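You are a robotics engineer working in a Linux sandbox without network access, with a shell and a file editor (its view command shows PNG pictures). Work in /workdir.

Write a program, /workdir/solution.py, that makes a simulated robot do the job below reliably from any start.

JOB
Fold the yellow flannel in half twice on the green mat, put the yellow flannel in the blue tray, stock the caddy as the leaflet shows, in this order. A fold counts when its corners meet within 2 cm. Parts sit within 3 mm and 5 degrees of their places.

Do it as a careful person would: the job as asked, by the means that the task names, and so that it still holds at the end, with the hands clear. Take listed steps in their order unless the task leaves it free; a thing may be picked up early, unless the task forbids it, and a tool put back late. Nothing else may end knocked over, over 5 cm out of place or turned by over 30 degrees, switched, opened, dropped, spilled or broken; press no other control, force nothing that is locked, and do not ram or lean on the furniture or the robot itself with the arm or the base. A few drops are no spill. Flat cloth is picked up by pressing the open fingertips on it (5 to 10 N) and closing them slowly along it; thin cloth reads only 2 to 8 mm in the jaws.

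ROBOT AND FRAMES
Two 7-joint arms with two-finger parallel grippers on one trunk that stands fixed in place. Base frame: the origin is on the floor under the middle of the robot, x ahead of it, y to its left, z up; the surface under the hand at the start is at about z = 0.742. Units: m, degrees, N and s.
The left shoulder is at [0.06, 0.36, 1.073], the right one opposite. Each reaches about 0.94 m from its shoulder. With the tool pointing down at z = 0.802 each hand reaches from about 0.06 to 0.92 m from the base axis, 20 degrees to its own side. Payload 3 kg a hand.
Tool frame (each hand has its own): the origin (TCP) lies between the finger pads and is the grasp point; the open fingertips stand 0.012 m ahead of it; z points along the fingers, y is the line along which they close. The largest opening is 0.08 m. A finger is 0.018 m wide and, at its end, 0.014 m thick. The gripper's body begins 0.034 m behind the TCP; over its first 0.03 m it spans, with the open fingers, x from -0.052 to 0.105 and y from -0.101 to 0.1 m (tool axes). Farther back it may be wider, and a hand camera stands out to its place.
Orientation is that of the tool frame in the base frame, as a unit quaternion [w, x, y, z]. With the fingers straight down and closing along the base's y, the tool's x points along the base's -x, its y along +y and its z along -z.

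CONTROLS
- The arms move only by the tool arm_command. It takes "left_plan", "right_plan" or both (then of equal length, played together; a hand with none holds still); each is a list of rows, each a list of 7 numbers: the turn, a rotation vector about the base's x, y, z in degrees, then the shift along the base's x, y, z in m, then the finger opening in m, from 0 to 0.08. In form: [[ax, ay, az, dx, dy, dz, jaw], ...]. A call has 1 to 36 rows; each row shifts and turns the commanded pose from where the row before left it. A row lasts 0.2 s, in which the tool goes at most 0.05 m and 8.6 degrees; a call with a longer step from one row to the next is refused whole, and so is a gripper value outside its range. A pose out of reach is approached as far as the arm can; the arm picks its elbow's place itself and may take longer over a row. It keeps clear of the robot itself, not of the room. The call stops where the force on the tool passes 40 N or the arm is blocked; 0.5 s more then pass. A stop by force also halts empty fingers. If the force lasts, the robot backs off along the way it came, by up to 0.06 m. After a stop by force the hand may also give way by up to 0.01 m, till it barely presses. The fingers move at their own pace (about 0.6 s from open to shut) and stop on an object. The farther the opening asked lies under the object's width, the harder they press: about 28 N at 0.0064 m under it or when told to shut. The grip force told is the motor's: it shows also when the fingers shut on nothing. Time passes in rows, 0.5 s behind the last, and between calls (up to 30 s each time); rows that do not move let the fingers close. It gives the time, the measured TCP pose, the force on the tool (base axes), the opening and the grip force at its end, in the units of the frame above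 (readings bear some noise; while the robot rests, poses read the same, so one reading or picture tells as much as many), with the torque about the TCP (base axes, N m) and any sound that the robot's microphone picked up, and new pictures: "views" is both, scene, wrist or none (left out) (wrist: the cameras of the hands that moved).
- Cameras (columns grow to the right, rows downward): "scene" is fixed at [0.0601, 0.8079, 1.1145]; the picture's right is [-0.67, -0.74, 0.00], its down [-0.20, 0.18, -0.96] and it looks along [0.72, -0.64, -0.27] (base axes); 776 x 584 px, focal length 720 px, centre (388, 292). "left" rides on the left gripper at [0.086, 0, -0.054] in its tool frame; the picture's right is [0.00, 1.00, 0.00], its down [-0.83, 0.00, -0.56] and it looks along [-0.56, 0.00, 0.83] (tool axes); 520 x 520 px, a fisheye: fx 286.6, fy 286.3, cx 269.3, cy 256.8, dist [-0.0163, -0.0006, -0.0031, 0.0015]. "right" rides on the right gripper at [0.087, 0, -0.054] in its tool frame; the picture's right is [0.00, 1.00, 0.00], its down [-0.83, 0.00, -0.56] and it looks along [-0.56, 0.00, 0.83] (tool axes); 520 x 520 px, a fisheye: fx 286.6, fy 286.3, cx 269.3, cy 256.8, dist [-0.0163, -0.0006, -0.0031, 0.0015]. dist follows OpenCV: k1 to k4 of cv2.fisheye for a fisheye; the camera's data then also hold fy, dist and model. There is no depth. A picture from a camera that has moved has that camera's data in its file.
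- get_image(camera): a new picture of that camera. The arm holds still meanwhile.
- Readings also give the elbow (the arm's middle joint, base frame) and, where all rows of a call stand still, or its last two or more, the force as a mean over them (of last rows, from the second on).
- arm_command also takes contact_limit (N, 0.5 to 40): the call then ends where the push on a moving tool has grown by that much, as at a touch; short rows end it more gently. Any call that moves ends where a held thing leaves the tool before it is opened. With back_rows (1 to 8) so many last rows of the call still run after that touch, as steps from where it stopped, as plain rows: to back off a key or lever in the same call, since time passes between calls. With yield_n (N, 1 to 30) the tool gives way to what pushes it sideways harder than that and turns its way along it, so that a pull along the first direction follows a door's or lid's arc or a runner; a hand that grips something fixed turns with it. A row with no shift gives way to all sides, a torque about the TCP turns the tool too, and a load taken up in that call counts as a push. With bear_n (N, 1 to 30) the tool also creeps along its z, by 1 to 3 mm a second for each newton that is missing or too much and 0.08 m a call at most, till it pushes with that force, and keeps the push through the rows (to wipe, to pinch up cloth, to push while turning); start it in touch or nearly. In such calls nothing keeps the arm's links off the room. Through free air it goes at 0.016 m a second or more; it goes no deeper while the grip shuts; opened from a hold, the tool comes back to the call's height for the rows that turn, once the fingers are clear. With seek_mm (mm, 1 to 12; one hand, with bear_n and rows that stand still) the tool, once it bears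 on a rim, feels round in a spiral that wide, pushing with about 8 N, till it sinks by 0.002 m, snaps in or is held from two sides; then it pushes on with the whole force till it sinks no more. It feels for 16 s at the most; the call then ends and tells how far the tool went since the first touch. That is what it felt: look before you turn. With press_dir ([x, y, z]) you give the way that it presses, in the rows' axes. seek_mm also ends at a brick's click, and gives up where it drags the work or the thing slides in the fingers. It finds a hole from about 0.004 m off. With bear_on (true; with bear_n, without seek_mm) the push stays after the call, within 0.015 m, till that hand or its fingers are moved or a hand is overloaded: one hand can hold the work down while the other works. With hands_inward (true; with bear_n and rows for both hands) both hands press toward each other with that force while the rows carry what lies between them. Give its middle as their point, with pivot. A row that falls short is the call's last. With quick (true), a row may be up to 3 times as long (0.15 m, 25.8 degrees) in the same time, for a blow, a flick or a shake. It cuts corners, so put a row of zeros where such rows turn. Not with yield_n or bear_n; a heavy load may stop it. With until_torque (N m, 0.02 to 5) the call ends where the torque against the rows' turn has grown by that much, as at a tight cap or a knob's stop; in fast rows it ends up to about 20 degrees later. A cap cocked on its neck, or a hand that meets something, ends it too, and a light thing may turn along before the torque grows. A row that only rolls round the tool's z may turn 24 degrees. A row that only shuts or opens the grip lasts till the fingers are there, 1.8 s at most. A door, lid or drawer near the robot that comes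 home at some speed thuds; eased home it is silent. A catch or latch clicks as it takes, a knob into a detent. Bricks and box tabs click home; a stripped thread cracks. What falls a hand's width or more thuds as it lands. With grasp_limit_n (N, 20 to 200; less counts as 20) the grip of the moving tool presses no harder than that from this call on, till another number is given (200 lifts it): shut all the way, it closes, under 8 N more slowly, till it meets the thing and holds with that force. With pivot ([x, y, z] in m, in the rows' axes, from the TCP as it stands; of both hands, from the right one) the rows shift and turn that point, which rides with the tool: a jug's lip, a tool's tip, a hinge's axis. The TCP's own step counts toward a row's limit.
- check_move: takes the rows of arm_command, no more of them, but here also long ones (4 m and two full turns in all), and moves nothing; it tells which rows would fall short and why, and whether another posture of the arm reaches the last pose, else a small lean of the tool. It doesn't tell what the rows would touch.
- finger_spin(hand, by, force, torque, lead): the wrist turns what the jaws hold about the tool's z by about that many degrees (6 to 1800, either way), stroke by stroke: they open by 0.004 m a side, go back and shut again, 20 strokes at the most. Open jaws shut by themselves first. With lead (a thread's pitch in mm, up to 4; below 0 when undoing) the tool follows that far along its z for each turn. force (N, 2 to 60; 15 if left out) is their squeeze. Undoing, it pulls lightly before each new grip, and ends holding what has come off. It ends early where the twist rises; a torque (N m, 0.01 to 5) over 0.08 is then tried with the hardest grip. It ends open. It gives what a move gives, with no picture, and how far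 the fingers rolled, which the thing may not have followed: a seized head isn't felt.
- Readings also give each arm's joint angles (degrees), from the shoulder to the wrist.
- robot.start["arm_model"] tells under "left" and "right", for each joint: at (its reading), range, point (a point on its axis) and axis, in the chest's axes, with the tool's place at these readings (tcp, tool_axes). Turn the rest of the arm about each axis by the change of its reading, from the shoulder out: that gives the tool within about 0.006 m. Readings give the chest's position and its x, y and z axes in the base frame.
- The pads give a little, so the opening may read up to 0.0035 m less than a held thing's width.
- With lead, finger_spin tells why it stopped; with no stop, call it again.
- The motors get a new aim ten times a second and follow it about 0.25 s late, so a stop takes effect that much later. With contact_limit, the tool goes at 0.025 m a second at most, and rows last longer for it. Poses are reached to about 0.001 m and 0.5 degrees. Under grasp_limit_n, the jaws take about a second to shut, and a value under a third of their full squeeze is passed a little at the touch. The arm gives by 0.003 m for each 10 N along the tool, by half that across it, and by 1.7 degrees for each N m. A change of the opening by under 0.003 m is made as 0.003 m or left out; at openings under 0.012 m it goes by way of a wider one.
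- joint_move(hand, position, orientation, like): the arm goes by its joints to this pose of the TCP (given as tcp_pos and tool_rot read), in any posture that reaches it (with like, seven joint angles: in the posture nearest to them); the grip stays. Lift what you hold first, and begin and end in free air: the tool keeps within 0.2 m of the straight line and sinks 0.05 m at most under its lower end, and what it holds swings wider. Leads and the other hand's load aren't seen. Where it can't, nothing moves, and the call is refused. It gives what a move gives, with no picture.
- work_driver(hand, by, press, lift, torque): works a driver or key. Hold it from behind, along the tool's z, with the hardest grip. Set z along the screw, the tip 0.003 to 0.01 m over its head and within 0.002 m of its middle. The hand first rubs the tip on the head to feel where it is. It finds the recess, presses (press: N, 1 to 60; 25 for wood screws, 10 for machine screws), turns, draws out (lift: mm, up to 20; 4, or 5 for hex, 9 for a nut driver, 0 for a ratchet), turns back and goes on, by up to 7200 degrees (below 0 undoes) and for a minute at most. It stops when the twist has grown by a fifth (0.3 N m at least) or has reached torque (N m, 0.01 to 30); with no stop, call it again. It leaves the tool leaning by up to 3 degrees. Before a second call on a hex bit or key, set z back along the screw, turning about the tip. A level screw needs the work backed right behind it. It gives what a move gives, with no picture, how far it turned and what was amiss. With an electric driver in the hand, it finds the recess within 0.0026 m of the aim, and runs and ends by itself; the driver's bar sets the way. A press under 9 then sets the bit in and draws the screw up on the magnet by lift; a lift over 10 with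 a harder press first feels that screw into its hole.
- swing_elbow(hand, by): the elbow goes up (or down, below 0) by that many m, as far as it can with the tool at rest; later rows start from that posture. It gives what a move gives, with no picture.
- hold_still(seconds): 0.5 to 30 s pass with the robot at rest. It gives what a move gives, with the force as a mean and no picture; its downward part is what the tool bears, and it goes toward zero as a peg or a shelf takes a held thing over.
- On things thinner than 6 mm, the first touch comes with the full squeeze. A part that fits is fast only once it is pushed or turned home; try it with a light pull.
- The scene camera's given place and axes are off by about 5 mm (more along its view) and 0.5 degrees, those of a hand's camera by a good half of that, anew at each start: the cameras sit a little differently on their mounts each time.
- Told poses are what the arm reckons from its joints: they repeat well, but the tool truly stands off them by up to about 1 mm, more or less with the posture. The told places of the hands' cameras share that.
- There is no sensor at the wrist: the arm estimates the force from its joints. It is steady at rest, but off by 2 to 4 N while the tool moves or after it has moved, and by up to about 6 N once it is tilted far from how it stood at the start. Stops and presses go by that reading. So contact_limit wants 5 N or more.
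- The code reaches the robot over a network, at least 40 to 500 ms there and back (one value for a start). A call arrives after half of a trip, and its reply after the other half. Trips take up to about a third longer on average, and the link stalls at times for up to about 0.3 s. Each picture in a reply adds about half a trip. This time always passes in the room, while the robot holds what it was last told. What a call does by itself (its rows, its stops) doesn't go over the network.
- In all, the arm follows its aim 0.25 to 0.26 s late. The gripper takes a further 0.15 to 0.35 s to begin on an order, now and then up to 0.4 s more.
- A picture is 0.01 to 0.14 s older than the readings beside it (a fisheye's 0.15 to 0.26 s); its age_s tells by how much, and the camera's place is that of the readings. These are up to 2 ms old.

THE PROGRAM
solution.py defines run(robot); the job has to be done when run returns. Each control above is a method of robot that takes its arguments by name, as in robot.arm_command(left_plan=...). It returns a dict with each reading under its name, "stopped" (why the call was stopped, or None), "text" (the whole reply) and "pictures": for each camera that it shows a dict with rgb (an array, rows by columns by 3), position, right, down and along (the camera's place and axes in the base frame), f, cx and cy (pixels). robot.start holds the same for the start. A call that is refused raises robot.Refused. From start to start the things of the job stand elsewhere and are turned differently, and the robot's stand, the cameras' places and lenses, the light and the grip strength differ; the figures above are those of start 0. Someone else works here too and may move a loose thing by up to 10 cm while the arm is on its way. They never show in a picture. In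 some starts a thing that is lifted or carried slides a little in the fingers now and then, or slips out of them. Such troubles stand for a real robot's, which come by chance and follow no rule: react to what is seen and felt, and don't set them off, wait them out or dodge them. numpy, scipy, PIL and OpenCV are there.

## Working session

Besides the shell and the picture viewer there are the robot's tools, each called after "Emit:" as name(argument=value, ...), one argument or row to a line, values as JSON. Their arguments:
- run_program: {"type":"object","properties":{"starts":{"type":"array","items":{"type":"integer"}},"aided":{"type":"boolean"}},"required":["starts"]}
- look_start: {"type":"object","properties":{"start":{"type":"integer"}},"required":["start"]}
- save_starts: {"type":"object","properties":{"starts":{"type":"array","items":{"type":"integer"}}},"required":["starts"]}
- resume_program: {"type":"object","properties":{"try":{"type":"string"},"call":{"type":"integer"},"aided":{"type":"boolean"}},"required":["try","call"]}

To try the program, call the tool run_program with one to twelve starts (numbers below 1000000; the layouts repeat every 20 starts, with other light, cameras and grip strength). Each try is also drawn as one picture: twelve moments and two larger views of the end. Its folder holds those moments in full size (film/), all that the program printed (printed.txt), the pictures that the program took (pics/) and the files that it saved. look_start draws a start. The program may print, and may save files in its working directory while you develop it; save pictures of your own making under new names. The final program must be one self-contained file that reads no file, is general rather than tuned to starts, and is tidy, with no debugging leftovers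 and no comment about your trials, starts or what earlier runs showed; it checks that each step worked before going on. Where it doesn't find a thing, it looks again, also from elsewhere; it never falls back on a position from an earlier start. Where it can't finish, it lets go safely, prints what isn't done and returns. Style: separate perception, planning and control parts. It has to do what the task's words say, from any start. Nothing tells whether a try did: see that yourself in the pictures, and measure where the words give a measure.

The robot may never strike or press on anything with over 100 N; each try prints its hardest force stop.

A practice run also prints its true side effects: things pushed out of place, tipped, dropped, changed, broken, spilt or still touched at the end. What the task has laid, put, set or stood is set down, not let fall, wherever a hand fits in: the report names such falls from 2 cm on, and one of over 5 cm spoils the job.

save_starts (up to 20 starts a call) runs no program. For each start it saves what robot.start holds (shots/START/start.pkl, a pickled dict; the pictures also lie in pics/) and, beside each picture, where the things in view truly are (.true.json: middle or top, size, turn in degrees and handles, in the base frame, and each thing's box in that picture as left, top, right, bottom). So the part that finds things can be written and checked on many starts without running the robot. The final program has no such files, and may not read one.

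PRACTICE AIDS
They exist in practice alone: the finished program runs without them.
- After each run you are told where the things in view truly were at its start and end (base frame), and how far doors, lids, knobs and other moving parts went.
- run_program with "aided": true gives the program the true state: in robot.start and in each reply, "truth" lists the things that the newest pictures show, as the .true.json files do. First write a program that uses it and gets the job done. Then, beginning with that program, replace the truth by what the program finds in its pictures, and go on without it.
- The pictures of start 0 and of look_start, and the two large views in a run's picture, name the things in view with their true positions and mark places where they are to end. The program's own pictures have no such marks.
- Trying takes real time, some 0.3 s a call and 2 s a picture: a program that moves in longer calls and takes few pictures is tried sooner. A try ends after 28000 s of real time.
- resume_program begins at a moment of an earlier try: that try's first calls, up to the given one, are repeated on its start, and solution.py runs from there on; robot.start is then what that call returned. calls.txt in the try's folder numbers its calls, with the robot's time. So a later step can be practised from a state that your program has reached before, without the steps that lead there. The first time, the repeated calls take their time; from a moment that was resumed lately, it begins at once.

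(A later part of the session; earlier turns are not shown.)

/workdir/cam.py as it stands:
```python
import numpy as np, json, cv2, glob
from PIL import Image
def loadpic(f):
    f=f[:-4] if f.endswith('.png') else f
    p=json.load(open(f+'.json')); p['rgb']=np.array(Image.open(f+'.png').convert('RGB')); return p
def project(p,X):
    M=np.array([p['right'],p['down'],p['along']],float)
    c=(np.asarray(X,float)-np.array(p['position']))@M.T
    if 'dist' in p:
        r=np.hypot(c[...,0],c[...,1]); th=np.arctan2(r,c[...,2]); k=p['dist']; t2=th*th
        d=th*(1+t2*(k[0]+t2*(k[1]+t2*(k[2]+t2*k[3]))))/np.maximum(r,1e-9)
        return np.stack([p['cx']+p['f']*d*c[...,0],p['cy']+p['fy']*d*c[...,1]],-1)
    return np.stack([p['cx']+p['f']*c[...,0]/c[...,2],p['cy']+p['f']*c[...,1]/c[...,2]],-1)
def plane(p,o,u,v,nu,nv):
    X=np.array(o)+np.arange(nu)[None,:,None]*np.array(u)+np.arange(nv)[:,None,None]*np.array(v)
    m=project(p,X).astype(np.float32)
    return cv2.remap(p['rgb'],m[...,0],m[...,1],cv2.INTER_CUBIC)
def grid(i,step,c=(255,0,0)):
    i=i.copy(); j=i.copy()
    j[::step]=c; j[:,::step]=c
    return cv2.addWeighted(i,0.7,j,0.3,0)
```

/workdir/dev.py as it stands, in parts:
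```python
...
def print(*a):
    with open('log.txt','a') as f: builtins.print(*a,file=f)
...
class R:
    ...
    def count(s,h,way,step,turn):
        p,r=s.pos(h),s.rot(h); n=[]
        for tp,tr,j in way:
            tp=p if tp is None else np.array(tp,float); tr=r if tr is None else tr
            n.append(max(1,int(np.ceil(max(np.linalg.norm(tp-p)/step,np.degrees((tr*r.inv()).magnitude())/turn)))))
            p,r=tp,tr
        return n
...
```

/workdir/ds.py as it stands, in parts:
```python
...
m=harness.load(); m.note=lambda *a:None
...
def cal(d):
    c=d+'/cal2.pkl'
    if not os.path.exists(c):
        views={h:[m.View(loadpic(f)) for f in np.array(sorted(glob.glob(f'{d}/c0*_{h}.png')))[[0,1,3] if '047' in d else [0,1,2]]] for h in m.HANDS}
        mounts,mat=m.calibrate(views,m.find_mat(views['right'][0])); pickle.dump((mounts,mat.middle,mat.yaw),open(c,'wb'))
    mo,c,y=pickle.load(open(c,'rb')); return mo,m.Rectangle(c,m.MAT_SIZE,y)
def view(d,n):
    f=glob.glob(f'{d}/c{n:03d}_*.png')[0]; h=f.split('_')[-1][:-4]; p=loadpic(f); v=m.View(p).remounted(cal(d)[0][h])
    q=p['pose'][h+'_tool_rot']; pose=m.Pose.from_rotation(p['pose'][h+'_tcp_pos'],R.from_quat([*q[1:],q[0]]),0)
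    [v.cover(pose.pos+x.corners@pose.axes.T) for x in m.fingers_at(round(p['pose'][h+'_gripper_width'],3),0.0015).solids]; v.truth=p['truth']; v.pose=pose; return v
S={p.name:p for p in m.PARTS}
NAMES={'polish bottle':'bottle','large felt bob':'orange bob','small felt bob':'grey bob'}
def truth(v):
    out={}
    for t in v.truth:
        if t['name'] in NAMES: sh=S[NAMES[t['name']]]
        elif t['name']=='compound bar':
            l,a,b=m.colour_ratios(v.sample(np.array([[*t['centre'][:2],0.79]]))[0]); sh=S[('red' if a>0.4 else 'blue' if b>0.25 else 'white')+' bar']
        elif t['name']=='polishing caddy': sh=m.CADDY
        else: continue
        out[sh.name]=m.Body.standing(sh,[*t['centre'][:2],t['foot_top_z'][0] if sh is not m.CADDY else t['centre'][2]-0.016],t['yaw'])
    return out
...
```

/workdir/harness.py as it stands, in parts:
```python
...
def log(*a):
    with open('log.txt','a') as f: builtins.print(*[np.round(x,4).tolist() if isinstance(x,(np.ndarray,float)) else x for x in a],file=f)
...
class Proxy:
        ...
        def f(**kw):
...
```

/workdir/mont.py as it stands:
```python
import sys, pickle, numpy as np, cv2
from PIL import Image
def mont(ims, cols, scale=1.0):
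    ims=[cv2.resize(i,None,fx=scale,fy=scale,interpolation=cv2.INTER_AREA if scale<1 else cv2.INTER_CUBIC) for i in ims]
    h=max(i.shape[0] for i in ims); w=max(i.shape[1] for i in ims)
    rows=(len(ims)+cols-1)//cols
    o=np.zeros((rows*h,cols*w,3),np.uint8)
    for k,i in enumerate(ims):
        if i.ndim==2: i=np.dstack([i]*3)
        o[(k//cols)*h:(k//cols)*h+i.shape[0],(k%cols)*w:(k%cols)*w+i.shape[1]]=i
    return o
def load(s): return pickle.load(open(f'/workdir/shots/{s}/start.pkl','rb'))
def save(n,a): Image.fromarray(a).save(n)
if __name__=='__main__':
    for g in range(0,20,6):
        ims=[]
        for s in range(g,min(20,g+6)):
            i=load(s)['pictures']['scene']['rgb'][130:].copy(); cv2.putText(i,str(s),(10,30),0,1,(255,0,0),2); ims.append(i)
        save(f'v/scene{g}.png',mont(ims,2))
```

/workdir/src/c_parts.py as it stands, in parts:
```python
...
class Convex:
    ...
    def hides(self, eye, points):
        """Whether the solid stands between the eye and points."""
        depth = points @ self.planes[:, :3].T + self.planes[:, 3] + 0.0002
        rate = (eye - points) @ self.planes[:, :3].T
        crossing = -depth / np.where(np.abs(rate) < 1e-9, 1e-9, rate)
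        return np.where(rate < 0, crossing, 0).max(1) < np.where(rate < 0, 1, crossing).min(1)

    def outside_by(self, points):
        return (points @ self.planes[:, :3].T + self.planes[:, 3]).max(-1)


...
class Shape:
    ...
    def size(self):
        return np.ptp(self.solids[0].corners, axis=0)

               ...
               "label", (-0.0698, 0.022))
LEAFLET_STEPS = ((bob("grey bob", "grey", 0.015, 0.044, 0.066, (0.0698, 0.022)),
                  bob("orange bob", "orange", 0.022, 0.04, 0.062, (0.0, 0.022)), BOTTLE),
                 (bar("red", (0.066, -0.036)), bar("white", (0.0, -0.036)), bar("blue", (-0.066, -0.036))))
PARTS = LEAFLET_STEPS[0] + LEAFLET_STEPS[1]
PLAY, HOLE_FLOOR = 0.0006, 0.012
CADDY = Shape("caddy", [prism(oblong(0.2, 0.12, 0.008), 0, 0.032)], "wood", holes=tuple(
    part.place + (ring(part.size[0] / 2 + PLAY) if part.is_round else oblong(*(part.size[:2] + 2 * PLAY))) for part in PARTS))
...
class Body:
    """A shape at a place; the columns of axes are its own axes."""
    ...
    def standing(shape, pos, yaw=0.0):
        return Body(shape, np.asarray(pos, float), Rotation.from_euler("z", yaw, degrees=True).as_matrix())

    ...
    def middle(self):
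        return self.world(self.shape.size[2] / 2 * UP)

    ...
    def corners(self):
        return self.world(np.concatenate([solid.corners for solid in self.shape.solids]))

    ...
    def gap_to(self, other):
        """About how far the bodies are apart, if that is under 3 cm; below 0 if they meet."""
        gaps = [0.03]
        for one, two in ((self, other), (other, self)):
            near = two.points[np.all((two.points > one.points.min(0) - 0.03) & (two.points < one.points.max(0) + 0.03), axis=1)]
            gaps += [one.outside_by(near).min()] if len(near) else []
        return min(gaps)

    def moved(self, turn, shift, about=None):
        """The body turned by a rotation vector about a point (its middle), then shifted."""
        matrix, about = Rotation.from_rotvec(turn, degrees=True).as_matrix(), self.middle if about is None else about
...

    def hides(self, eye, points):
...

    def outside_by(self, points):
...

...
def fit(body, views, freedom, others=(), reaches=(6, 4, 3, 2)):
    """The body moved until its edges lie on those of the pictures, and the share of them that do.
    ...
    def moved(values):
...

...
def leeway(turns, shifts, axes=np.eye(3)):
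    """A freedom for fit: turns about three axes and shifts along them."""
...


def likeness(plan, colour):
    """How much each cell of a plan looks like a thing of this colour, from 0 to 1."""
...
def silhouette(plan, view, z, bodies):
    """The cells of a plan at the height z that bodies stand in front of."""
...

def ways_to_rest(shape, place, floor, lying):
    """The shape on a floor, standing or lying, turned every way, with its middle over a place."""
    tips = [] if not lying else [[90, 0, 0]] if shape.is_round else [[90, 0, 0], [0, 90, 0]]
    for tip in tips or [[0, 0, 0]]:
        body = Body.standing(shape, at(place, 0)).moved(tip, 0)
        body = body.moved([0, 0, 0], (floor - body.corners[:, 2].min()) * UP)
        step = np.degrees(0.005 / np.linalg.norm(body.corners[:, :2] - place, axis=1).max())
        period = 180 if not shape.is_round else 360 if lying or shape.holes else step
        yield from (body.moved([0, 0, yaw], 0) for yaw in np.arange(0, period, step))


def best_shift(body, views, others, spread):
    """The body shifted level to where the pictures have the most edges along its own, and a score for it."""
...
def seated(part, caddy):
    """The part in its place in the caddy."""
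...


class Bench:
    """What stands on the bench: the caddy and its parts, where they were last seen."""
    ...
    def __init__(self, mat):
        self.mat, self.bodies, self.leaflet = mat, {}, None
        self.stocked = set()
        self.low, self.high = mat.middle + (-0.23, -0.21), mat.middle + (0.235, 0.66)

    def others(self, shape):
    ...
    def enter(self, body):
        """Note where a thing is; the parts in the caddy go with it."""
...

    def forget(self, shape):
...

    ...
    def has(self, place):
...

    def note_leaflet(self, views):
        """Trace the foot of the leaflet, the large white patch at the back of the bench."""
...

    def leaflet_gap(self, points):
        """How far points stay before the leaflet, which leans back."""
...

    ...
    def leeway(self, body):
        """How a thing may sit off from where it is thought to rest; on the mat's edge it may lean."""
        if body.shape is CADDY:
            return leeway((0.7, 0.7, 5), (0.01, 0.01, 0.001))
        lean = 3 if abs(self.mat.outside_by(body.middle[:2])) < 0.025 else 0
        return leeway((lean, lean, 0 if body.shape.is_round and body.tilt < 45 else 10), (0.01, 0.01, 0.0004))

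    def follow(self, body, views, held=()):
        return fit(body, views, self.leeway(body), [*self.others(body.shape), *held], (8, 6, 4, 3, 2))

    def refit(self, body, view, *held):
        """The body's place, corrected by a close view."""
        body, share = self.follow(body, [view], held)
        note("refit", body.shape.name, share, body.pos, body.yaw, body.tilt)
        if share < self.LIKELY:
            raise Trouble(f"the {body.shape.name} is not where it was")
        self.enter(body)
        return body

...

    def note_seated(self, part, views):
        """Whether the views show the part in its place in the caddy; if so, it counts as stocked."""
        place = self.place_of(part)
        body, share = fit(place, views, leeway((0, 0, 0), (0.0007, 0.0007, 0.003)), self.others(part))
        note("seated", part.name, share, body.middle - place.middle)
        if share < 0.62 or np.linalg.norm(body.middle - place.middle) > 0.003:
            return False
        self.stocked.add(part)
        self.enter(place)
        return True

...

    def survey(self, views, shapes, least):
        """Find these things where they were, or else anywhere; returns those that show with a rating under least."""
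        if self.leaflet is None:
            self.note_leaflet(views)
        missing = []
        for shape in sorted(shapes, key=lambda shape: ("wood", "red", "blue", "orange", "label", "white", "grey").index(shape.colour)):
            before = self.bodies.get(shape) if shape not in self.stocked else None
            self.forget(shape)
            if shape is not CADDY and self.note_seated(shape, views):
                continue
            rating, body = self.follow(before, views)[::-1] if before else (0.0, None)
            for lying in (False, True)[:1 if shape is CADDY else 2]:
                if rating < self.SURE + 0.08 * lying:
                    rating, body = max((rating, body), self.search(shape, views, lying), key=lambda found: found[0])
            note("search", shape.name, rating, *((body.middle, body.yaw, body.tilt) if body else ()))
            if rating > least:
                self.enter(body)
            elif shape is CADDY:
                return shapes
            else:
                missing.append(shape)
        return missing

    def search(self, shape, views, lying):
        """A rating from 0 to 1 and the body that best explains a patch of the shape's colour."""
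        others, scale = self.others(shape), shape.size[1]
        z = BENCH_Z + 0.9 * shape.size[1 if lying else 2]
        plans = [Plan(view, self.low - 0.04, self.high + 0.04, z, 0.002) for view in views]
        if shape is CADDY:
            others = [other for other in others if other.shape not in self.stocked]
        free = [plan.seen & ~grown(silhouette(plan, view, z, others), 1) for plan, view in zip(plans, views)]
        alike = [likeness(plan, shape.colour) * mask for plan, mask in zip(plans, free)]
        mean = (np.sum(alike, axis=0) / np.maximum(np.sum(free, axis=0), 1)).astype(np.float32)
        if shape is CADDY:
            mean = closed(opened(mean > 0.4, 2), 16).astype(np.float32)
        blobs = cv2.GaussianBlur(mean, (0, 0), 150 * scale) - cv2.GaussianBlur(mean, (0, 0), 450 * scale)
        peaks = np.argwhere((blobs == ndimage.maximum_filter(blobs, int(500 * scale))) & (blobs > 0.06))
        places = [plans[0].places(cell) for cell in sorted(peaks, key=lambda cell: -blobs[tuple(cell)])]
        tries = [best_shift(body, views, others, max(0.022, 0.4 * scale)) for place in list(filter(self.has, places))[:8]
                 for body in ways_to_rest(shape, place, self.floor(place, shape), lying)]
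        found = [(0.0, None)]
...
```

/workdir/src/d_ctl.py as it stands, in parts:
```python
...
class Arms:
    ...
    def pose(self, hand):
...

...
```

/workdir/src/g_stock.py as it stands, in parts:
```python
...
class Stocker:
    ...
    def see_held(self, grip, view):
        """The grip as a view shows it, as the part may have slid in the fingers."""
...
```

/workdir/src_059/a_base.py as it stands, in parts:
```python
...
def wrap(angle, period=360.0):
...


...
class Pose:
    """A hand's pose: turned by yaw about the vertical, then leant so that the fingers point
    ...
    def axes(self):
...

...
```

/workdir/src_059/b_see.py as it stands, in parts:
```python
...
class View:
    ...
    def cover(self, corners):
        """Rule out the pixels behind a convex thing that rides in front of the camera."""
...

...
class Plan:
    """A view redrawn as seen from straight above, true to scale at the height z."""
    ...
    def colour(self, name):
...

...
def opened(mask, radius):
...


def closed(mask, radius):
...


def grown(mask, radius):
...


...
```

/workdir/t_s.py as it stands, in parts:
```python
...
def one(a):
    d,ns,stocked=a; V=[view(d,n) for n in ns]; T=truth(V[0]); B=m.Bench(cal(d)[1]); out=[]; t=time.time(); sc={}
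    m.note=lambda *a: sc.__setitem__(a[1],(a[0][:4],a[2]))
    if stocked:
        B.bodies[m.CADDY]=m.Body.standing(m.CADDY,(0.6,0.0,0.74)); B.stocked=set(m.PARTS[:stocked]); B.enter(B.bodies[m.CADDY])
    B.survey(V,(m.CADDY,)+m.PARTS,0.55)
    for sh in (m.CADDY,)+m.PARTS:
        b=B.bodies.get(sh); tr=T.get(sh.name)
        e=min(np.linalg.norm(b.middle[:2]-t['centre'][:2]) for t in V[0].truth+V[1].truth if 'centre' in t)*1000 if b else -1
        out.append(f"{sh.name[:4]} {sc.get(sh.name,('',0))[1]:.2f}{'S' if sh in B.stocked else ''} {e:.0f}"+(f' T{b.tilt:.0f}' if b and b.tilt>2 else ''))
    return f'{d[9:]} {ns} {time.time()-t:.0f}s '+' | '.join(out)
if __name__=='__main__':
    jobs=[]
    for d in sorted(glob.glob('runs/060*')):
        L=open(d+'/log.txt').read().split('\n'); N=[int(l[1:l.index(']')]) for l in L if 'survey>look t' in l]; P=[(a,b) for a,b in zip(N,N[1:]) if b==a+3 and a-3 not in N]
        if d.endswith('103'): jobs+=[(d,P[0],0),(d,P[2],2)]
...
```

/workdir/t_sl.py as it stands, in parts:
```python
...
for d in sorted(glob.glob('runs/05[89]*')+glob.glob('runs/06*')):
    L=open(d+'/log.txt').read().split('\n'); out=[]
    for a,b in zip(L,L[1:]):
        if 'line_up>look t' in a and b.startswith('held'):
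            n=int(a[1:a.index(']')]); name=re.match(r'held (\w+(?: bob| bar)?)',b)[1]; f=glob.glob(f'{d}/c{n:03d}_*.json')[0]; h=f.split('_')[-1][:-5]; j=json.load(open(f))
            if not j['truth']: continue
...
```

View /workdir/v/a.png

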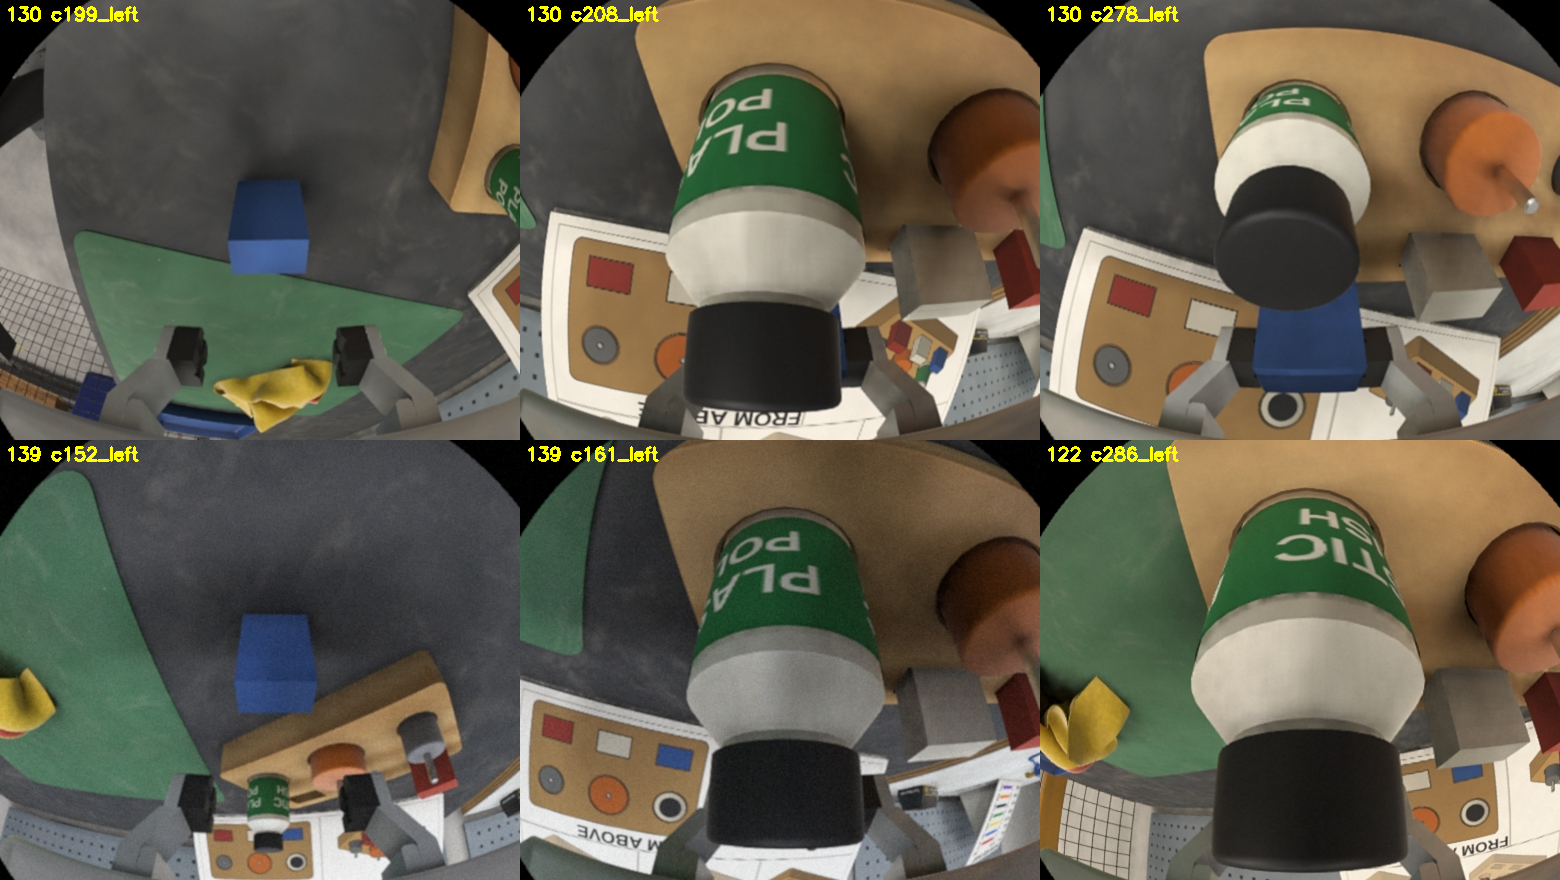

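```bash
cd /workdir; cp -r src src_061; cat > t_held.py <<'E'
from ds import *
import json,re,sys,time,itertools
from multiprocessing import Pool
N={'grey bob':'small felt bob','orange bob':'large felt bob','bottle':'polish bottle'}
def jobs():
    for d in sorted(glob.glob('runs/061*')):
        L=open(d+'/log.txt').read().split('\n'); last=None
        for a,b in zip(L,L[1:]):
            if 'line_up>look t' in a and b.startswith('held'):
                n=int(a[1:a.index(']')]); name=re.match(r'held (\w+(?: bob| bar)?)',b)[1]
                if name!=last or (d.endswith('130') and n==107): yield d,n,name
                last=name
def one(j):
    d,n,name=j; v=view(d,n); sh=S[name]; T=[t for t in v.truth if t['name']==N.get(name,'compound bar')]
    if not T: return f'{j} unseen'
    t=min(T,key=lambda t:np.linalg.norm(t['centre']-v.pose.pos)); true=m.Body.standing(sh,[*t['centre'][:2],t['foot_top_z'][0]],t['yaw'])
    if not sh.is_round: true=true.moved([0,0,m.wrap(v.pose.yaw-true.yaw,90)],0)
    B=m.Bench(cal(d)[1]); c=[t for t in v.truth if t['name']=='polishing caddy'][0]; C=m.Body.standing(m.CADDY,[*c['centre'][:2],0.74],c['yaw'])
    C=min((C,C.moved([0,0,180],0)),key=lambda C:np.linalg.norm(m.seated(sh,C).pos-true.pos)); B.stocked=set(m.PARTS[:m.PARTS.index(sh)]); B.enter(C)
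    eye=v.position; hid=max(o.hides(eye,true.points).mean() for o in B.others(sh)); out=[]; t0=time.time()
    for s in (0,3,6,10,14):
        b,share=B.see_held(true.moved([0,0,0],s*m.UP/1000),v.pose,v); e=(b.pos-true.pos)@m.Pose(v.pose.pos,v.pose.yaw).axes*1000
        out.append(f'{share:.2f} {e[0]:4.1f} {e[2]:4.1f}'+(f' T{b.tilt:.0f}' if b.tilt>1.5 else ''))
    return f'{d[-3:]} {n:3d} {name[:6]:6s} L{np.linalg.norm(v.pose.lean):2.0f} h{hid:.1f} | '+' | '.join(out)
if __name__=='__main__':
    cv2.setNumThreads(1)
    for x in Pool(2).imap(one,list(jobs())): print(x,flush=True)
E
python3 - <<'E'
import re
p='/workdir/src/c_parts.py'; s=open(p).read()
s=s.replace('''    def note_seated(self, part, views):''','''    def see_held(self, body, pose, view):
        """A part in the hand at this pose, which may have slid down or turned there, and the share of its edges that show."""
        others = self.others(body.shape)
        held, share = fit(body, [view], leeway((0, 0.7, 0), (0.002, 0.001, 0.002), pose.axes), others)
        for turns, margin in (((0,), 0.04), ((8, -8, 18, -18), 0.15)):
            if share < 1 - 2 * margin:
                starts = [body.moved(turn * pose.axes[:, 1], -drop * UP, pose.pos) for drop in (0.004, 0.009, 0.014) for turn in turns]
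                slid, better = max((fit(start, [view], leeway((0, 5 if turns[0] else 0.7, 0), (0.002, 0.001, 0.003), pose.axes), others)
                                    for start in starts), key=lambda fitted: fitted[1])
                held, share = (slid, better) if better > share + margin else (held, share)
        return held, share

    def note_seated(self, part, views):''')
open(p,'w').write(s)
E
time python3 t_held.py
```

```text
121  41 grey b L 5 h0.0 | 0.92 -0.3 -0.6 | 0.92 -0.2 -0.7 | 0.97  0.2 -1.2 | 0.94 -0.2 -0.7 | 0.92 -0.2 -0.6
121  56 orange L15 h0.0 | 0.81 -0.6 -1.1 | 0.80 -0.3 -1.4 | 0.81 -0.6 -1.1 | 0.80 -0.4 -1.2 | 0.80 -0.3 -1.4
121  74 bottle L30 h0.0 | 0.90 -1.6  0.6 | 0.88 -1.6  0.6 | 0.88 -1.6  0.6 | 0.90 -1.6  0.6 | 0.90 -1.6  0.7
121  99 red ba L 0 h0.0 | 0.96 -1.7 -0.9 | 0.96 -1.6 -1.0 | 0.96 -1.6 -0.9 | 0.96 -1.7 -0.9 | 0.96 -1.7 -0.9
121 124 white  L 0 h0.0 | 0.95 -0.6 -1.2 | 0.96 -0.5 -1.4 | 0.96 -0.5 -1.3 | 0.95 -0.6 -1.3 | 0.95 -0.6 -1.2
121 142 blue b L10 h0.0 | 1.00 -1.2 -0.8 | 1.00 -1.2 -0.9 | 1.00 -1.2 -0.8 | 1.00 -1.2 -0.8 | 1.00 -1.2 -0.9
122  72 grey b L 6 h0.0 | 0.87 -0.8 -0.7 | 0.87 -0.7 -0.8 | 0.93  0.6 -2.4 | 0.93  0.2 -1.9 | 0.87 -0.7 -0.8
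122  93 orange L 1 h0.0 | 0.79 -1.3 -0.5 | 0.80 -1.1 -0.8 | 0.79 -1.2 -0.6 | 0.79 -1.3 -0.6 | 0.79 -1.3 -0.6
122 111 bottle L 1 h0.0 | 0.77 -2.7  0.5 | 0.80 -2.4 -0.0 | 0.78 -2.6  0.4 | 0.77 -2.7  0.4 | 0.84  2.2 -7.5
122 129 red ba L25 h0.1 | 0.94  0.4 -0.4 | 0.94  0.4 -0.4 | 0.94  0.4 -0.4 | 0.94  0.4 -0.4 | 0.94  0.4 -0.4
122 147 white  L16 h0.0 | 0.88 -1.0 -0.7 | 0.88 -0.9 -0.7 | 0.88 -0.9 -0.7 | 0.88 -0.9 -0.7 | 0.88 -0.9 -0.7
122 165 blue b L12 h0.3 | 0.50  2.4 -1.3 | 0.50  2.8 -1.4 | 0.50  2.8 -1.4 | 0.50  2.8 -1.4 | 0.50  2.8 -1.4
123 117 grey b L15 h0.0 | 0.83 -0.6 -0.0 | 0.83 -0.5 -0.1 | 0.79  1.2 -1.8 | 0.83 -0.6 -0.0 | 0.83 -0.6 -0.0
123 135 orange L 1 h0.0 | 0.92 -0.9 -0.9 | 0.92 -0.9 -1.0 | 0.92 -0.9 -1.0 | 0.93 -0.9 -1.0 | 0.93 -0.9 -1.0
123 156 bottle L 1 h0.0 | 0.66 -2.8  1.5 | 0.67 -2.8  1.6 | 0.67 -2.9  1.7 | 0.67 -2.8  1.5 | 0.66 -2.8  1.6
123 174 red ba L25 h0.0 | 0.88 -2.9 -0.3 | 0.88 -2.9 -0.3 | 0.90 -2.8 -0.3 | 0.88 -2.9 -0.3 | 0.88 -2.9 -0.3
123 195 white  L 6 h0.0 | 0.98 -1.4 -0.0 | 0.98 -1.2 -0.2 | 0.98 -1.3 -0.1 | 0.98 -1.3 -0.1 | 0.98 -1.2 -0.1
123 213 blue b L 0 h0.1 | 0.76 -0.3 -0.6 | 0.76 -0.1 -0.7 | 0.76 -0.2 -0.6 | 0.76 -0.2 -0.6 | 0.78 -0.1 -0.7
125  41 grey b L11 h0.0 | 0.80 -0.6 -0.6 | 0.80 -0.5 -0.7 | 0.79 -0.3 -0.9 | 0.82 -0.7 -0.5 | 0.82 -0.5 -0.7
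125  62 orange L15 h0.0 | 0.82  0.4 -0.7 | 0.84  0.5 -0.8 | 0.82  0.5 -0.8 | 0.82  0.5 -0.8 | 0.82  0.5 -0.8
125  80 bottle L20 h0.0 | 0.88 -1.9  0.4 | 0.88 -1.9  0.4 | 0.88 -1.9  0.5 | 0.92  1.7 -3.5 | 0.88 -1.9  0.5
125  98 red ba L 1 h0.0 | 0.96 -1.0  0.1 | 0.96 -0.9 -0.1 | 0.96 -1.0  0.0 | 0.98 -1.1  0.2 | 0.96 -1.0  0.1
125 116 white  L 1 h0.0 | 0.94 -1.5 -1.0 | 0.96 -1.3 -1.2 | 0.96 -1.2 -1.4 | 0.96 -1.3 -1.2 | 0.96 -1.3 -1.2
125 140 blue b L 2 h0.0 | 0.98 -1.3  0.5 | 0.98 -1.3  0.5 | 0.98 -1.2  0.4 | 0.98 -1.3  0.5 | 0.98 -1.3  0.5
126  60 grey b L30 h0.0 | 1.00 -0.3 -0.3 | 1.00 -0.3 -0.3 | 0.99 -0.2 -0.4 | 1.00 -0.4 -0.3 | 1.00 -0.4 -0.3
126  78 orange L20 h0.0 | 0.95  0.0  0.4 | 0.96  0.1  0.3 | 0.96  0.0  0.4 | 0.96  0.0  0.4 | 0.95  0.0  0.4
126  96 bottle L15 h0.0 | 0.78 -0.9  0.6 | 0.80 -0.8  0.4 | 0.80 -0.9  0.6 | 0.80 -0.9  0.6 | 0.80 -0.9  0.6
126 120 red ba L10 h0.0 | 0.96 -1.3 -0.3 | 0.96 -1.2 -0.4 | 0.96 -1.3 -0.3 | 0.96 -1.3 -0.3 | 0.96 -1.3 -0.3
130  41 grey b L 0 h0.0 | 0.81  0.9 -0.7 | 0.87  2.6 -3.3 | 0.82  3.0 -3.8 | 0.85  2.6 -3.2 | 0.84  2.8 -3.6
130 107 grey b L 0 h0.0 | 0.87  0.5 -0.9 | 0.88  0.6 -1.0 | 0.87  0.6 -0.9 | 0.87  0.6 -0.9 | 0.87  0.6 -0.9
130 139 orange L 1 h0.0 | 0.89 -0.2  0.2 | 0.88 -0.1  0.1 | 0.89 -0.2  0.2 | 0.89 -0.2  0.2 | 0.89 -0.1  0.1
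130 154 bottle L 0 h0.0 | 0.70 -0.6  0.1 | 0.69 -0.4 -0.4 | 0.69  1.2 -3.6 | 0.72  2.7 -6.4 | 0.73  2.7 -6.5
130 172 red ba L 0 h0.0 | 1.00 -1.8 -1.0 | 1.00 -1.7 -1.2 | 1.00 -1.5 -1.4 | 1.00 -1.7 -1.2 | 1.00 -1.7 -1.2
130 190 white  L 5 h0.0 | 1.00 -1.0 -1.2 | 1.00 -0.7 -1.3 | 1.00 -0.9 -1.2 | 1.00 -0.9 -1.2 | 1.00 -0.8 -1.3
130 205 blue b L10 h0.3 | 0.36  0.1 -1.3 | 0.36  0.8 -1.6 | 0.32  0.1 -8.4 | 0.56 10.8 -5.5 T18 | 0.56 10.1 -5.3 T18
132  77 grey b L 5 h0.0 | 0.91 -1.1  0.3 | 0.91 -1.0  0.2 | 0.91 -1.1  0.3 | 0.91 -1.1  0.3 | 0.91 -1.1  0.3
132 101 orange L 1 h0.0 | 0.89 -1.0 -0.3 | 0.90 -1.0 -0.3 | 0.90 -0.9 -0.4 | 0.90 -1.0 -0.4 | 0.89 -1.0 -0.4
132 116 bottle L 0 h0.0 | 0.85 -2.3  1.1 | 0.83 -2.1  0.7 | 0.84 -2.2  1.0 | 0.85 -2.3  1.1 | 0.84 -2.1  0.8
132 137 red ba L25 h0.0 | 0.78 -0.9 -1.0 | 0.78 -0.8 -1.1 | 0.76 -0.8 -1.1 | 0.78 -0.9 -1.1 | 0.78 -0.9 -1.1
132 162 white  L16 h0.0 | 0.83 -2.1 -0.7 | 0.83 -2.1 -0.7 | 0.83 -2.0 -0.7 | 0.83 -2.0 -0.7 | 0.83 -2.1 -0.7
132 187 blue b L 5 h0.2 | 0.70  0.1 -0.8 | 0.70  0.3 -0.9 | 0.70  0.1 -0.8 | 0.70  0.1 -0.8 | 0.70  0.1 -0.8
134  60 grey b L20 h0.0 | 0.93 -0.4 -0.3 | 0.93 -0.2 -0.4 | 0.93 -0.3 -0.3 | 0.93 -0.4 -0.3 | 0.93 -0.4 -0.3
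134  78 orange L 0 h0.0 | 0.78  0.2 -0.5 | 0.78  0.3 -0.6 | 0.78  0.3 -0.5 | 0.78  0.2 -0.5 | 0.78  0.2 -0.5
134  96 bottle L 1 h0.0 | 0.69  0.3 -0.1 | 0.69  0.4 -0.4 | 0.70  0.2  0.1 | 0.70  0.1  0.2 | 0.70  0.4 -0.4
134 111 red ba L30 h0.0 | 0.92 -0.1  0.1 | 0.92 -0.0 -0.4 | 0.92  0.2 -1.5 | 0.92 -0.1 -0.0 | 0.92  0.0 -0.5
134 129 white  L10 h0.0 | 0.84  0.8 -0.2 | 0.84  0.9 -0.3 | 0.84  0.8 -0.3 | 0.86  0.8 -0.3 | 0.84  0.8 -0.3
134 147 blue b L 0 h0.1 | 0.60  0.4 -0.0 | 0.60  0.5 -0.2 | 0.60  0.4 -0.1 | 0.60  0.4 -0.0 | 0.60  0.5 -0.1
135  54 grey b L11 h0.0 | 0.85  0.6 -0.0 | 0.86  0.7 -0.1 | 0.86  0.7 -0.0 | 0.86  0.6 -0.0 | 0.85  0.6 -0.0
135  72 orange L 1 h0.0 | 0.89  1.2 -0.9 | 0.89  1.3 -1.0 | 0.89  1.2 -0.9 | 0.89  1.2 -0.9 | 0.89  1.2 -0.9
135  90 bottle L 1 h0.0 | 0.60 -1.0  0.6 | 0.76  8.2  0.8 T6 | 0.62  1.9 -3.7 | 0.62  3.0 -5.8 | 0.64  2.5 -4.8
135 108 red ba L26 h0.1 | 0.80  0.3 -1.8 | 0.78  0.4 -1.9 | 0.82  0.4 -1.8 | 0.80  0.1 -1.1 | 0.78  0.3 -1.9
135 126 white  L11 h0.0 | 0.98  0.2 -0.8 | 0.96  0.4 -0.8 | 0.98  0.3 -0.8 | 0.98  0.3 -0.8 | 0.98  0.3 -0.8
135 144 blue b L 1 h0.1 | 0.60  0.8 -0.3 | 0.60  0.9 -0.4 | 0.60  0.8 -0.4 | 0.60  0.8 -0.4 | 0.60  0.8 -0.3
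136  60 grey b L10 h0.0 | 0.77 -1.1 -0.5 | 0.77 -0.8 -0.7 | 0.73 -0.9 -0.6 | 0.77 -1.1 -0.5 | 0.77 -0.9 -0.6
136  75 orange L15 h0.0 | 0.94 -1.2 -0.8 | 0.96 -1.1 -0.9 | 0.96 -0.8 -1.2 | 0.96 -1.1 -0.9 | 0.95 -1.1 -0.8
136  93 bottle L20 h0.0 | 0.84 -3.2  0.0 | 0.84 -3.2 -0.0 | 0.84 -3.2  0.0 | 0.84 -3.2  0.0 | 0.84 -3.2  0.0
136 111 red ba L 0 h0.0 | 0.96 -1.8  0.1 | 0.96 -1.8  0.1 | 0.96 -1.9  0.2 | 0.96 -1.8  0.1 | 0.96 -1.8  0.1
136 135 white  L 0 h0.0 | 0.96 -1.7  0.1 | 0.96 -1.5 -0.2 | 0.96 -1.6  0.0 | 0.96 -1.7  0.1 | 0.96 -1.7  0.1
136 153 blue b L 1 h0.0 | 1.00 -1.8  0.1 | 1.00 -1.6 -0.1 | 1.00 -1.7  0.0 | 1.00 -1.7  0.1 | 1.00 -1.8  0.1
138  77 grey b L 0 h0.0 | 0.90  1.7 -0.5 | 0.90  1.7 -0.4 | 0.90  1.7 -0.5 | 0.90  1.7 -0.5 | 0.90  1.7 -0.5
138  92 orange L 0 h0.0 | 0.90  1.1 -0.4 | 0.90  1.2 -0.5 | 0.90  1.1 -0.4 | 0.90  1.1 -0.4 | 0.90  1.1 -0.4
138 107 bottle L15 h0.0 | 0.93 -0.3  0.9 | 0.94 -0.2  0.8 | 0.93 -0.1  0.7 | 0.94 -0.3  0.9 | 0.93 -0.3  0.9
138 125 red ba L 0 h0.0 | 0.85 -0.1  0.1 | 0.85 -0.0 -0.1 | 0.85 -0.1  0.0 | 0.85 -0.1  0.0 | 0.85 -0.1  0.1
138 143 white  L 0 h0.0 | 0.92  1.0 -0.9 | 0.92  1.1 -1.0 | 0.92  1.1 -1.0 | 0.92  1.0 -1.0 | 0.92  1.1 -1.0
138 167 blue b L 6 h0.0 | 0.93 -0.3 -0.5 | 0.93 -0.2 -0.6 | 0.93 -0.2 -0.6 | 0.93 -0.2 -0.6 | 0.93 -0.2 -0.6
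139  58 grey b L 1 h0.0 | 0.83 -0.7 -0.7 | 0.82 -0.6 -0.8 | 0.80 -0.5 -0.9 | 0.83 -0.7 -0.7 | 0.83 -0.7 -0.7
139  89 orange L 1 h0.0 | 0.86  0.2 -0.7 | 0.86  0.2 -0.8 | 0.87  0.1 -0.7 | 0.87  0.1 -0.7 | 0.87  0.2 -0.8
139 107 bottle L 0 h0.0 | 0.87 -1.1  0.2 | 0.89 -0.9 -0.2 | 0.88 -1.0  0.0 | 0.88 -1.1  0.1 | 0.88 -0.9 -0.2
139 125 red ba L 0 h0.0 | 0.96 -0.6 -0.3 | 0.96 -0.5 -0.4 | 0.96 -0.5 -0.3 | 0.96 -0.6 -0.3 | 0.96 -0.5 -0.4
139 140 white  L 0 h0.0 | 0.92 -0.2 -0.3 | 0.92 -0.1 -0.5 | 0.92 -0.2 -0.4 | 0.92 -0.2 -0.4 | 0.92 -0.2 -0.3
139 158 blue b L14 h0.5 | 0.32 -0.1 -0.5 | 0.52  6.7 -2.1 T3 | 0.50 10.4 -4.3 T15 | 0.50 10.2 -4.2 T15 | 0.52 10.0 -4.2 T15
real	0m35.123s
user	1m7.873s
sys	0m0.796s
```

```bash
cd /workdir; python3 - <<'E'
p='/workdir/src/c_parts.py'; s=open(p).read()
def rep(a,b):
    global s
    assert s.count(a)==1,a
    s=s.replace(a,b)
rep('''        for turns, margin in (((0,), 0.04), ((8, -8, 18, -18), 0.15)):
            if share < 1 - 2 * margin:
''','''        for turns, good, margin in (((0,), 0.92, 0.04), ((8, -8, 18, -18), 0.55, 0.15)):
            if share < good:
''')
rep('''def ways_to_rest(shape, place, floor, lying):
    """The shape on a floor, standing or lying, turned every way, with its middle over a place."""
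    tips = [] if not lying else [[90, 0, 0]] if shape.is_round else [[90, 0, 0], [0, 90, 0]]
    for tip in tips or [[0, 0, 0]]:
        body = Body.standing(shape, at(place, 0)).moved(tip, 0)
        body = body.moved([0, 0, 0], (floor - body.corners[:, 2].min()) * UP)
        step = np.degrees(0.005 / np.linalg.norm(body.corners[:, :2] - place, axis=1).max())
        period = 180 if not shape.is_round else 360 if lying or shape.holes else step
        yield from (body.moved([0, 0, yaw], 0) for yaw in np.arange(0, period, step))
''','''STANDING, LYING, LEANING = (0,), (90,), (0, 22, 45, 68)     # tilts that a thing is looked for with


def ways_to_rest(shape, place, floor, tilt):
    """The shape on a floor, tipped by tilt and turned every way, with its middle over a place."""
    for tip in [[tilt, 0, 0], [0, tilt, 0]][:1 if shape.is_round or not tilt else 2]:
        body = Body.standing(shape, at(place, 0)).moved(tip, 0)
        body = body.moved([0, 0, 0], (floor - body.corners[:, 2].min()) * UP)
        step = np.degrees((0.007 if tilt % 90 else 0.005) / np.linalg.norm(body.corners[:, :2] - place, axis=1).max())
        period = 360 if tilt % 90 or shape.holes else 180 if not shape.is_round else 360 if tilt else step
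        yield from (body.moved([0, 0, yaw], 0) for yaw in np.arange(0, period, step))
''')
rep('''        self.stocked = set()
''','''        self.stocked = set()
        self.ruled_out = []     # bodies that a close look did not bear out
''')
rep("mat.middle + (-0.23, -0.21), mat.middle + (0.235, 0.66)","mat.middle + (-0.218, -0.21), mat.middle + (0.235, 0.66)")
rep('''            return leeway((0.7, 0.7, 5), (0.01, 0.01, 0.001))
        lean =''','''            return leeway((0.7, 0.7, 5), (0.01, 0.01, 0.001))
        if 10 < body.tilt < 80:
            return leeway((8, 8, 10), (0.01, 0.01, 0.004))
        lean =''')
rep('''    def follow(self, body, views, held=()):
        return''','''    def follow(self, body, views, held=()):
        if body.shape is CADDY:
            body = Body.standing(CADDY, at(body.pos, BENCH_Z), body.yaw)
        return''')
rep('''        if share < self.LIKELY:
            raise''','''        if share < self.LIKELY:
            self.ruled_out.append(body)
            raise''')
i=s.index('    def survey(self, views, shapes, least):')
s=s[:i]+'''    def survey(self, views, shapes, least):
        """Find these things where they were, or else anywhere; returns those that show with a rating under least."""
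        if self.leaflet is None:
            self.note_leaflet(views)
        missing = []
        for shape in sorted(shapes, key=lambda shape: ("wood", "red", "blue", "orange", "label", "white", "grey").index(shape.colour)):
            before = self.bodies.get(shape) if shape not in self.stocked else None
            self.forget(shape)
            if shape is not CADDY and self.note_seated(shape, views):
                continue
            body, rating = self.follow(before, views) if before else (None, 0.0)
            rating *= self.credit(body) if before else 0
            for tilts, enough in ((STANDING, 0), (LYING, 0.08), (LEANING, 0.04))[:1 if shape is CADDY else 3]:
                if rating < self.SURE + enough:
                    rating, body = max((rating, body), self.search(shape, views, tilts), key=lambda found: found[0])
            note("search", shape.name, rating, *((body.middle, body.yaw, body.tilt) if body else ()))
            if rating > least:
                self.enter(body)
            elif shape is CADDY:
                return shapes
            else:
                missing.append(shape)
        return missing

    def credit(self, body):
        """How far it can be believed that a thing rests so, from 0 to 1."""
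        if body.shape is CADDY or not self.has(body.middle[:2]):
            return float(self.has(body.middle[:2]))
        gaps = {other.shape: body.gap_to(other) for other in self.others(body.shape)}
        unpropped = 10 < body.tilt < 80 and min(gaps.values()) > 0.005
        clashes = self.leaflet_gap(body.points) < -0.004 or any(gap < -0.005 for shape, gap in gaps.items() if shape is not CADDY)
        doubts = sum(wrong.shape is body.shape and np.linalg.norm(wrong.middle - body.middle) < 0.02 for wrong in self.ruled_out)
        return 0.0 if unpropped or clashes else 0.8 ** doubts

    def patches(self, shape, views, z):
        """Where the views have patches of the shape's colour at a height, the clearest first,
        and a function that tells how much of that colour a body would cover."""
        others, scale = self.others(shape), shape.size[1]
        others = [other for other in others if shape is not CADDY or other.shape not in self.stocked]
        plans = [Plan(view, self.low - 0.01, self.high + 0.04, z, 0.002) for view in views]
        free = [plan.seen & ~grown(silhouette(plan, view, z, others), 1) for plan, view in zip(plans, views)]
        alike = [likeness(plan, shape.colour) * mask for plan, mask in zip(plans, free)]
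        mean = (np.sum(alike, axis=0) / np.maximum(np.sum(free, axis=0), 1)).astype(np.float32)
        if shape is CADDY:
            mean = closed(opened(mean > 0.4, 2), 16).astype(np.float32)
        blobs = cv2.GaussianBlur(mean, (0, 0), 150 * scale) - cv2.GaussianBlur(mean, (0, 0), 450 * scale)
        peaks = np.argwhere((blobs == ndimage.maximum_filter(blobs, int(500 * scale))) & (blobs > 0.06))

        def colour_share(body):
            return np.concatenate([[0]] + [like[silhouette(plan, view, z, [body]) & mask]
                                           for plan, view, like, mask in zip(plans, views, alike, free)]).mean()

        places = [plans[0].places(cell) for cell in sorted(peaks, key=lambda cell: -blobs[tuple(cell)])]
        return list(filter(self.has, places))[:8], colour_share

    def search(self, shape, views, tilts):
        """A rating from 0 to 1 and the body that best explains a patch of the shape's colour."""
        others = [other for other in self.others(shape) if shape is not CADDY or other.shape not in self.stocked]
        places, colour_share = self.patches(shape, views, BENCH_Z + 0.9 * shape.size[1 if tilts is LYING else 2])
        spots = [(place, self.floor(place, shape)) for place in places]
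        if tilts is LEANING:
            over_caddy = {place: self.bodies[CADDY].outside_by(at(place, BENCH_Z + 0.01)) < 0.01 for place in map(tuple, places)
                          if min(other.outside_by(at(place, BENCH_Z + 0.03)) for other in others) < 0.04}
            spots = [(np.array(place), BENCH_Z + rise) for place in list(over_caddy)[:3]
                     for rise in ((0, HOLE_FLOOR, 0.022, CADDY.size[2]) if over_caddy[place] else (0,))]
        tries = [best_shift(body, views, others, max(0.022, 0.4 * shape.size[1]))
                 for (place, floor), tilt in itertools.product(spots, tilts) for body in ways_to_rest(shape, place, floor, tilt)]
        found = [(0.0, None)]
        for body, _ in sorted(tries, key=lambda tried: -tried[1])[:6 + 3 * len(tilts)]:
            body, share = fit(body, views, self.leeway(body), others)
            if shape is CADDY and self.stocked:
                body, share = fit(body, views, self.leeway(body), others + [seated(part, body) for part in self.stocked])
            found.append((self.credit(body) * share * min(1, colour_share(body) / 0.2), body))
        return max(found, key=lambda rated: rated[0])
'''
open(p,'w').write(s)
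E
cat > t_lean.py <<'E'
from ds import *
import time,sys
from multiprocessing import Pool
def one(a):
    d,ns,name,stocked=a; d='runs/'+d; V=[view(d,n) for n in ns]; B=m.Bench(cal(d)[1]); t=time.time()
    first=[int(l[1:l.index(']')]) for l in open(d+'/log.txt') if 'survey>look t' in l][:2]; B.note_leaflet([view(d,n) for n in first])
    c=[t for t in V[0].truth+V[1].truth if t['name']=='polishing caddy'][0]; C=m.Body.standing(m.CADDY,[*c['centre'][:2],0.74],c['yaw'])
    C=max((m.fit(x,V,B.leeway(x)) for x in (C,C.moved([0,0,180],0))),key=lambda f:f[1])[0]; B.stocked=set(m.PARTS[:stocked]); B.enter(C); out=[]
    for tl in (m.STANDING,m.LYING,m.LEANING):
        r,b=B.search(S[name],V,tl); out.append(f'{r:.2f} '+(f'{b.middle.round(3)} T{b.tilt:.0f}' if b else ''))
    return f'{d[9:]} {ns} {time.time()-t:.0f}s '+' | '.join(out)
if __name__=='__main__':
    J=[]
    for d,name,st,lo,k in (('061_start126','white bar',4,137,12),('061_start123','blue bar',5,242,6)):
        N=[n for n in (int(l[1:l.index(']')]) for l in open(f'runs/{d}/log.txt') if 'survey>look t' in l) if n>lo]
        J+=[(d,p,name,st) for p in [(a,b) for a,b in zip(N,N[1:]) if b==a+3][:k]]
    cv2.setNumThreads(1)
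    for x in Pool(2).imap(one,J): print(x,flush=True)
E
time python3 t_lean.py
```

```text
start126 (139, 142) 5s 0.47 [0.777 0.445 0.767] T0 | 0.51 [0.792 0.451 0.751] T90 | 0.61 [0.962 0.414 0.761] T53
start126 (142, 145) 4s 0.49 [0.945 0.409 0.767] T0 | 0.53 [0.786 0.448 0.751] T90 | 0.97 [0.784 0.448 0.768] T40
start126 (145, 148) 4s 0.57 [0.953 0.411 0.767] T0 | 0.44 [0.789 0.443 0.758] T90 | 0.92 [0.784 0.448 0.768] T39
start126 (148, 151) 3s 0.56 [0.783 0.446 0.768] T0 | 0.64 [0.786 0.448 0.751] T90 | 0.89 [0.784 0.447 0.768] T39
start126 (151, 154) 3s 0.54 [0.772 0.439 0.767] T0 | 0.00  | 0.87 [0.784 0.448 0.768] T39
start126 (161, 164) 5s 0.50 [0.934 0.435 0.768] T0 | 0.51 [0.793 0.448 0.751] T90 | 0.50 [0.96  0.411 0.766] T42
start126 (180, 183) 5s 0.47 [0.777 0.445 0.767] T0 | 0.49 [0.792 0.451 0.751] T90 | 0.56 [0.953 0.42  0.767] T47
start126 (183, 186) 3s 0.60 [0.545 0.098 0.768] T6 | 0.55 [0.786 0.448 0.751] T90 | 0.97 [0.784 0.448 0.768] T39
start126 (193, 196) 4s 0.54 [0.936 0.435 0.768] T0 | 0.51 [0.792 0.451 0.751] T90 | 0.45 [0.952 0.421 0.767] T43
start126 (196, 199) 3s 0.55 [0.543 0.091 0.768] T3 | 0.52 [0.786 0.448 0.751] T90 | 0.96 [0.784 0.448 0.768] T39
start126 (199, 202) 4s 0.66 [0.945 0.412 0.767] T0 | 0.45 [0.789 0.443 0.758] T90 | 0.90 [0.784 0.448 0.768] T39
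start126 (202, 205) 3s 0.60 [0.783 0.446 0.768] T0 | 0.44 [0.899 0.606 0.751] T90 | 0.88 [0.785 0.447 0.768] T39
start123 (245, 248) 4s 0.00  | 0.00  | 0.96 [0.763 0.108 0.785] T52
start123 (248, 251) 4s 0.50 [0.754 0.106 0.8  ] T0 | 0.00  | 0.95 [0.763 0.108 0.785] T51
start123 (251, 254) 4s 0.35 [0.776 0.109 0.8  ] T0 | 0.42 [0.773 0.079 0.758] T90 | 0.97 [0.764 0.108 0.785] T51
start123 (254, 257) 1s 0.00  | 0.00  | 0.00 
start123 (257, 260) 1s 0.24 [ 0.792 -0.367  0.769] T0 | 0.00  | 0.00 
start123 (260, 263) 4s 0.57 [ 0.799 -0.413  0.77 ] T5 | 0.34 [0.797 0.101 0.758] T90 | 0.94 [0.764 0.109 0.785] T51
real	0m35.108s
user	1m4.963s
sys	0m0.543s
```

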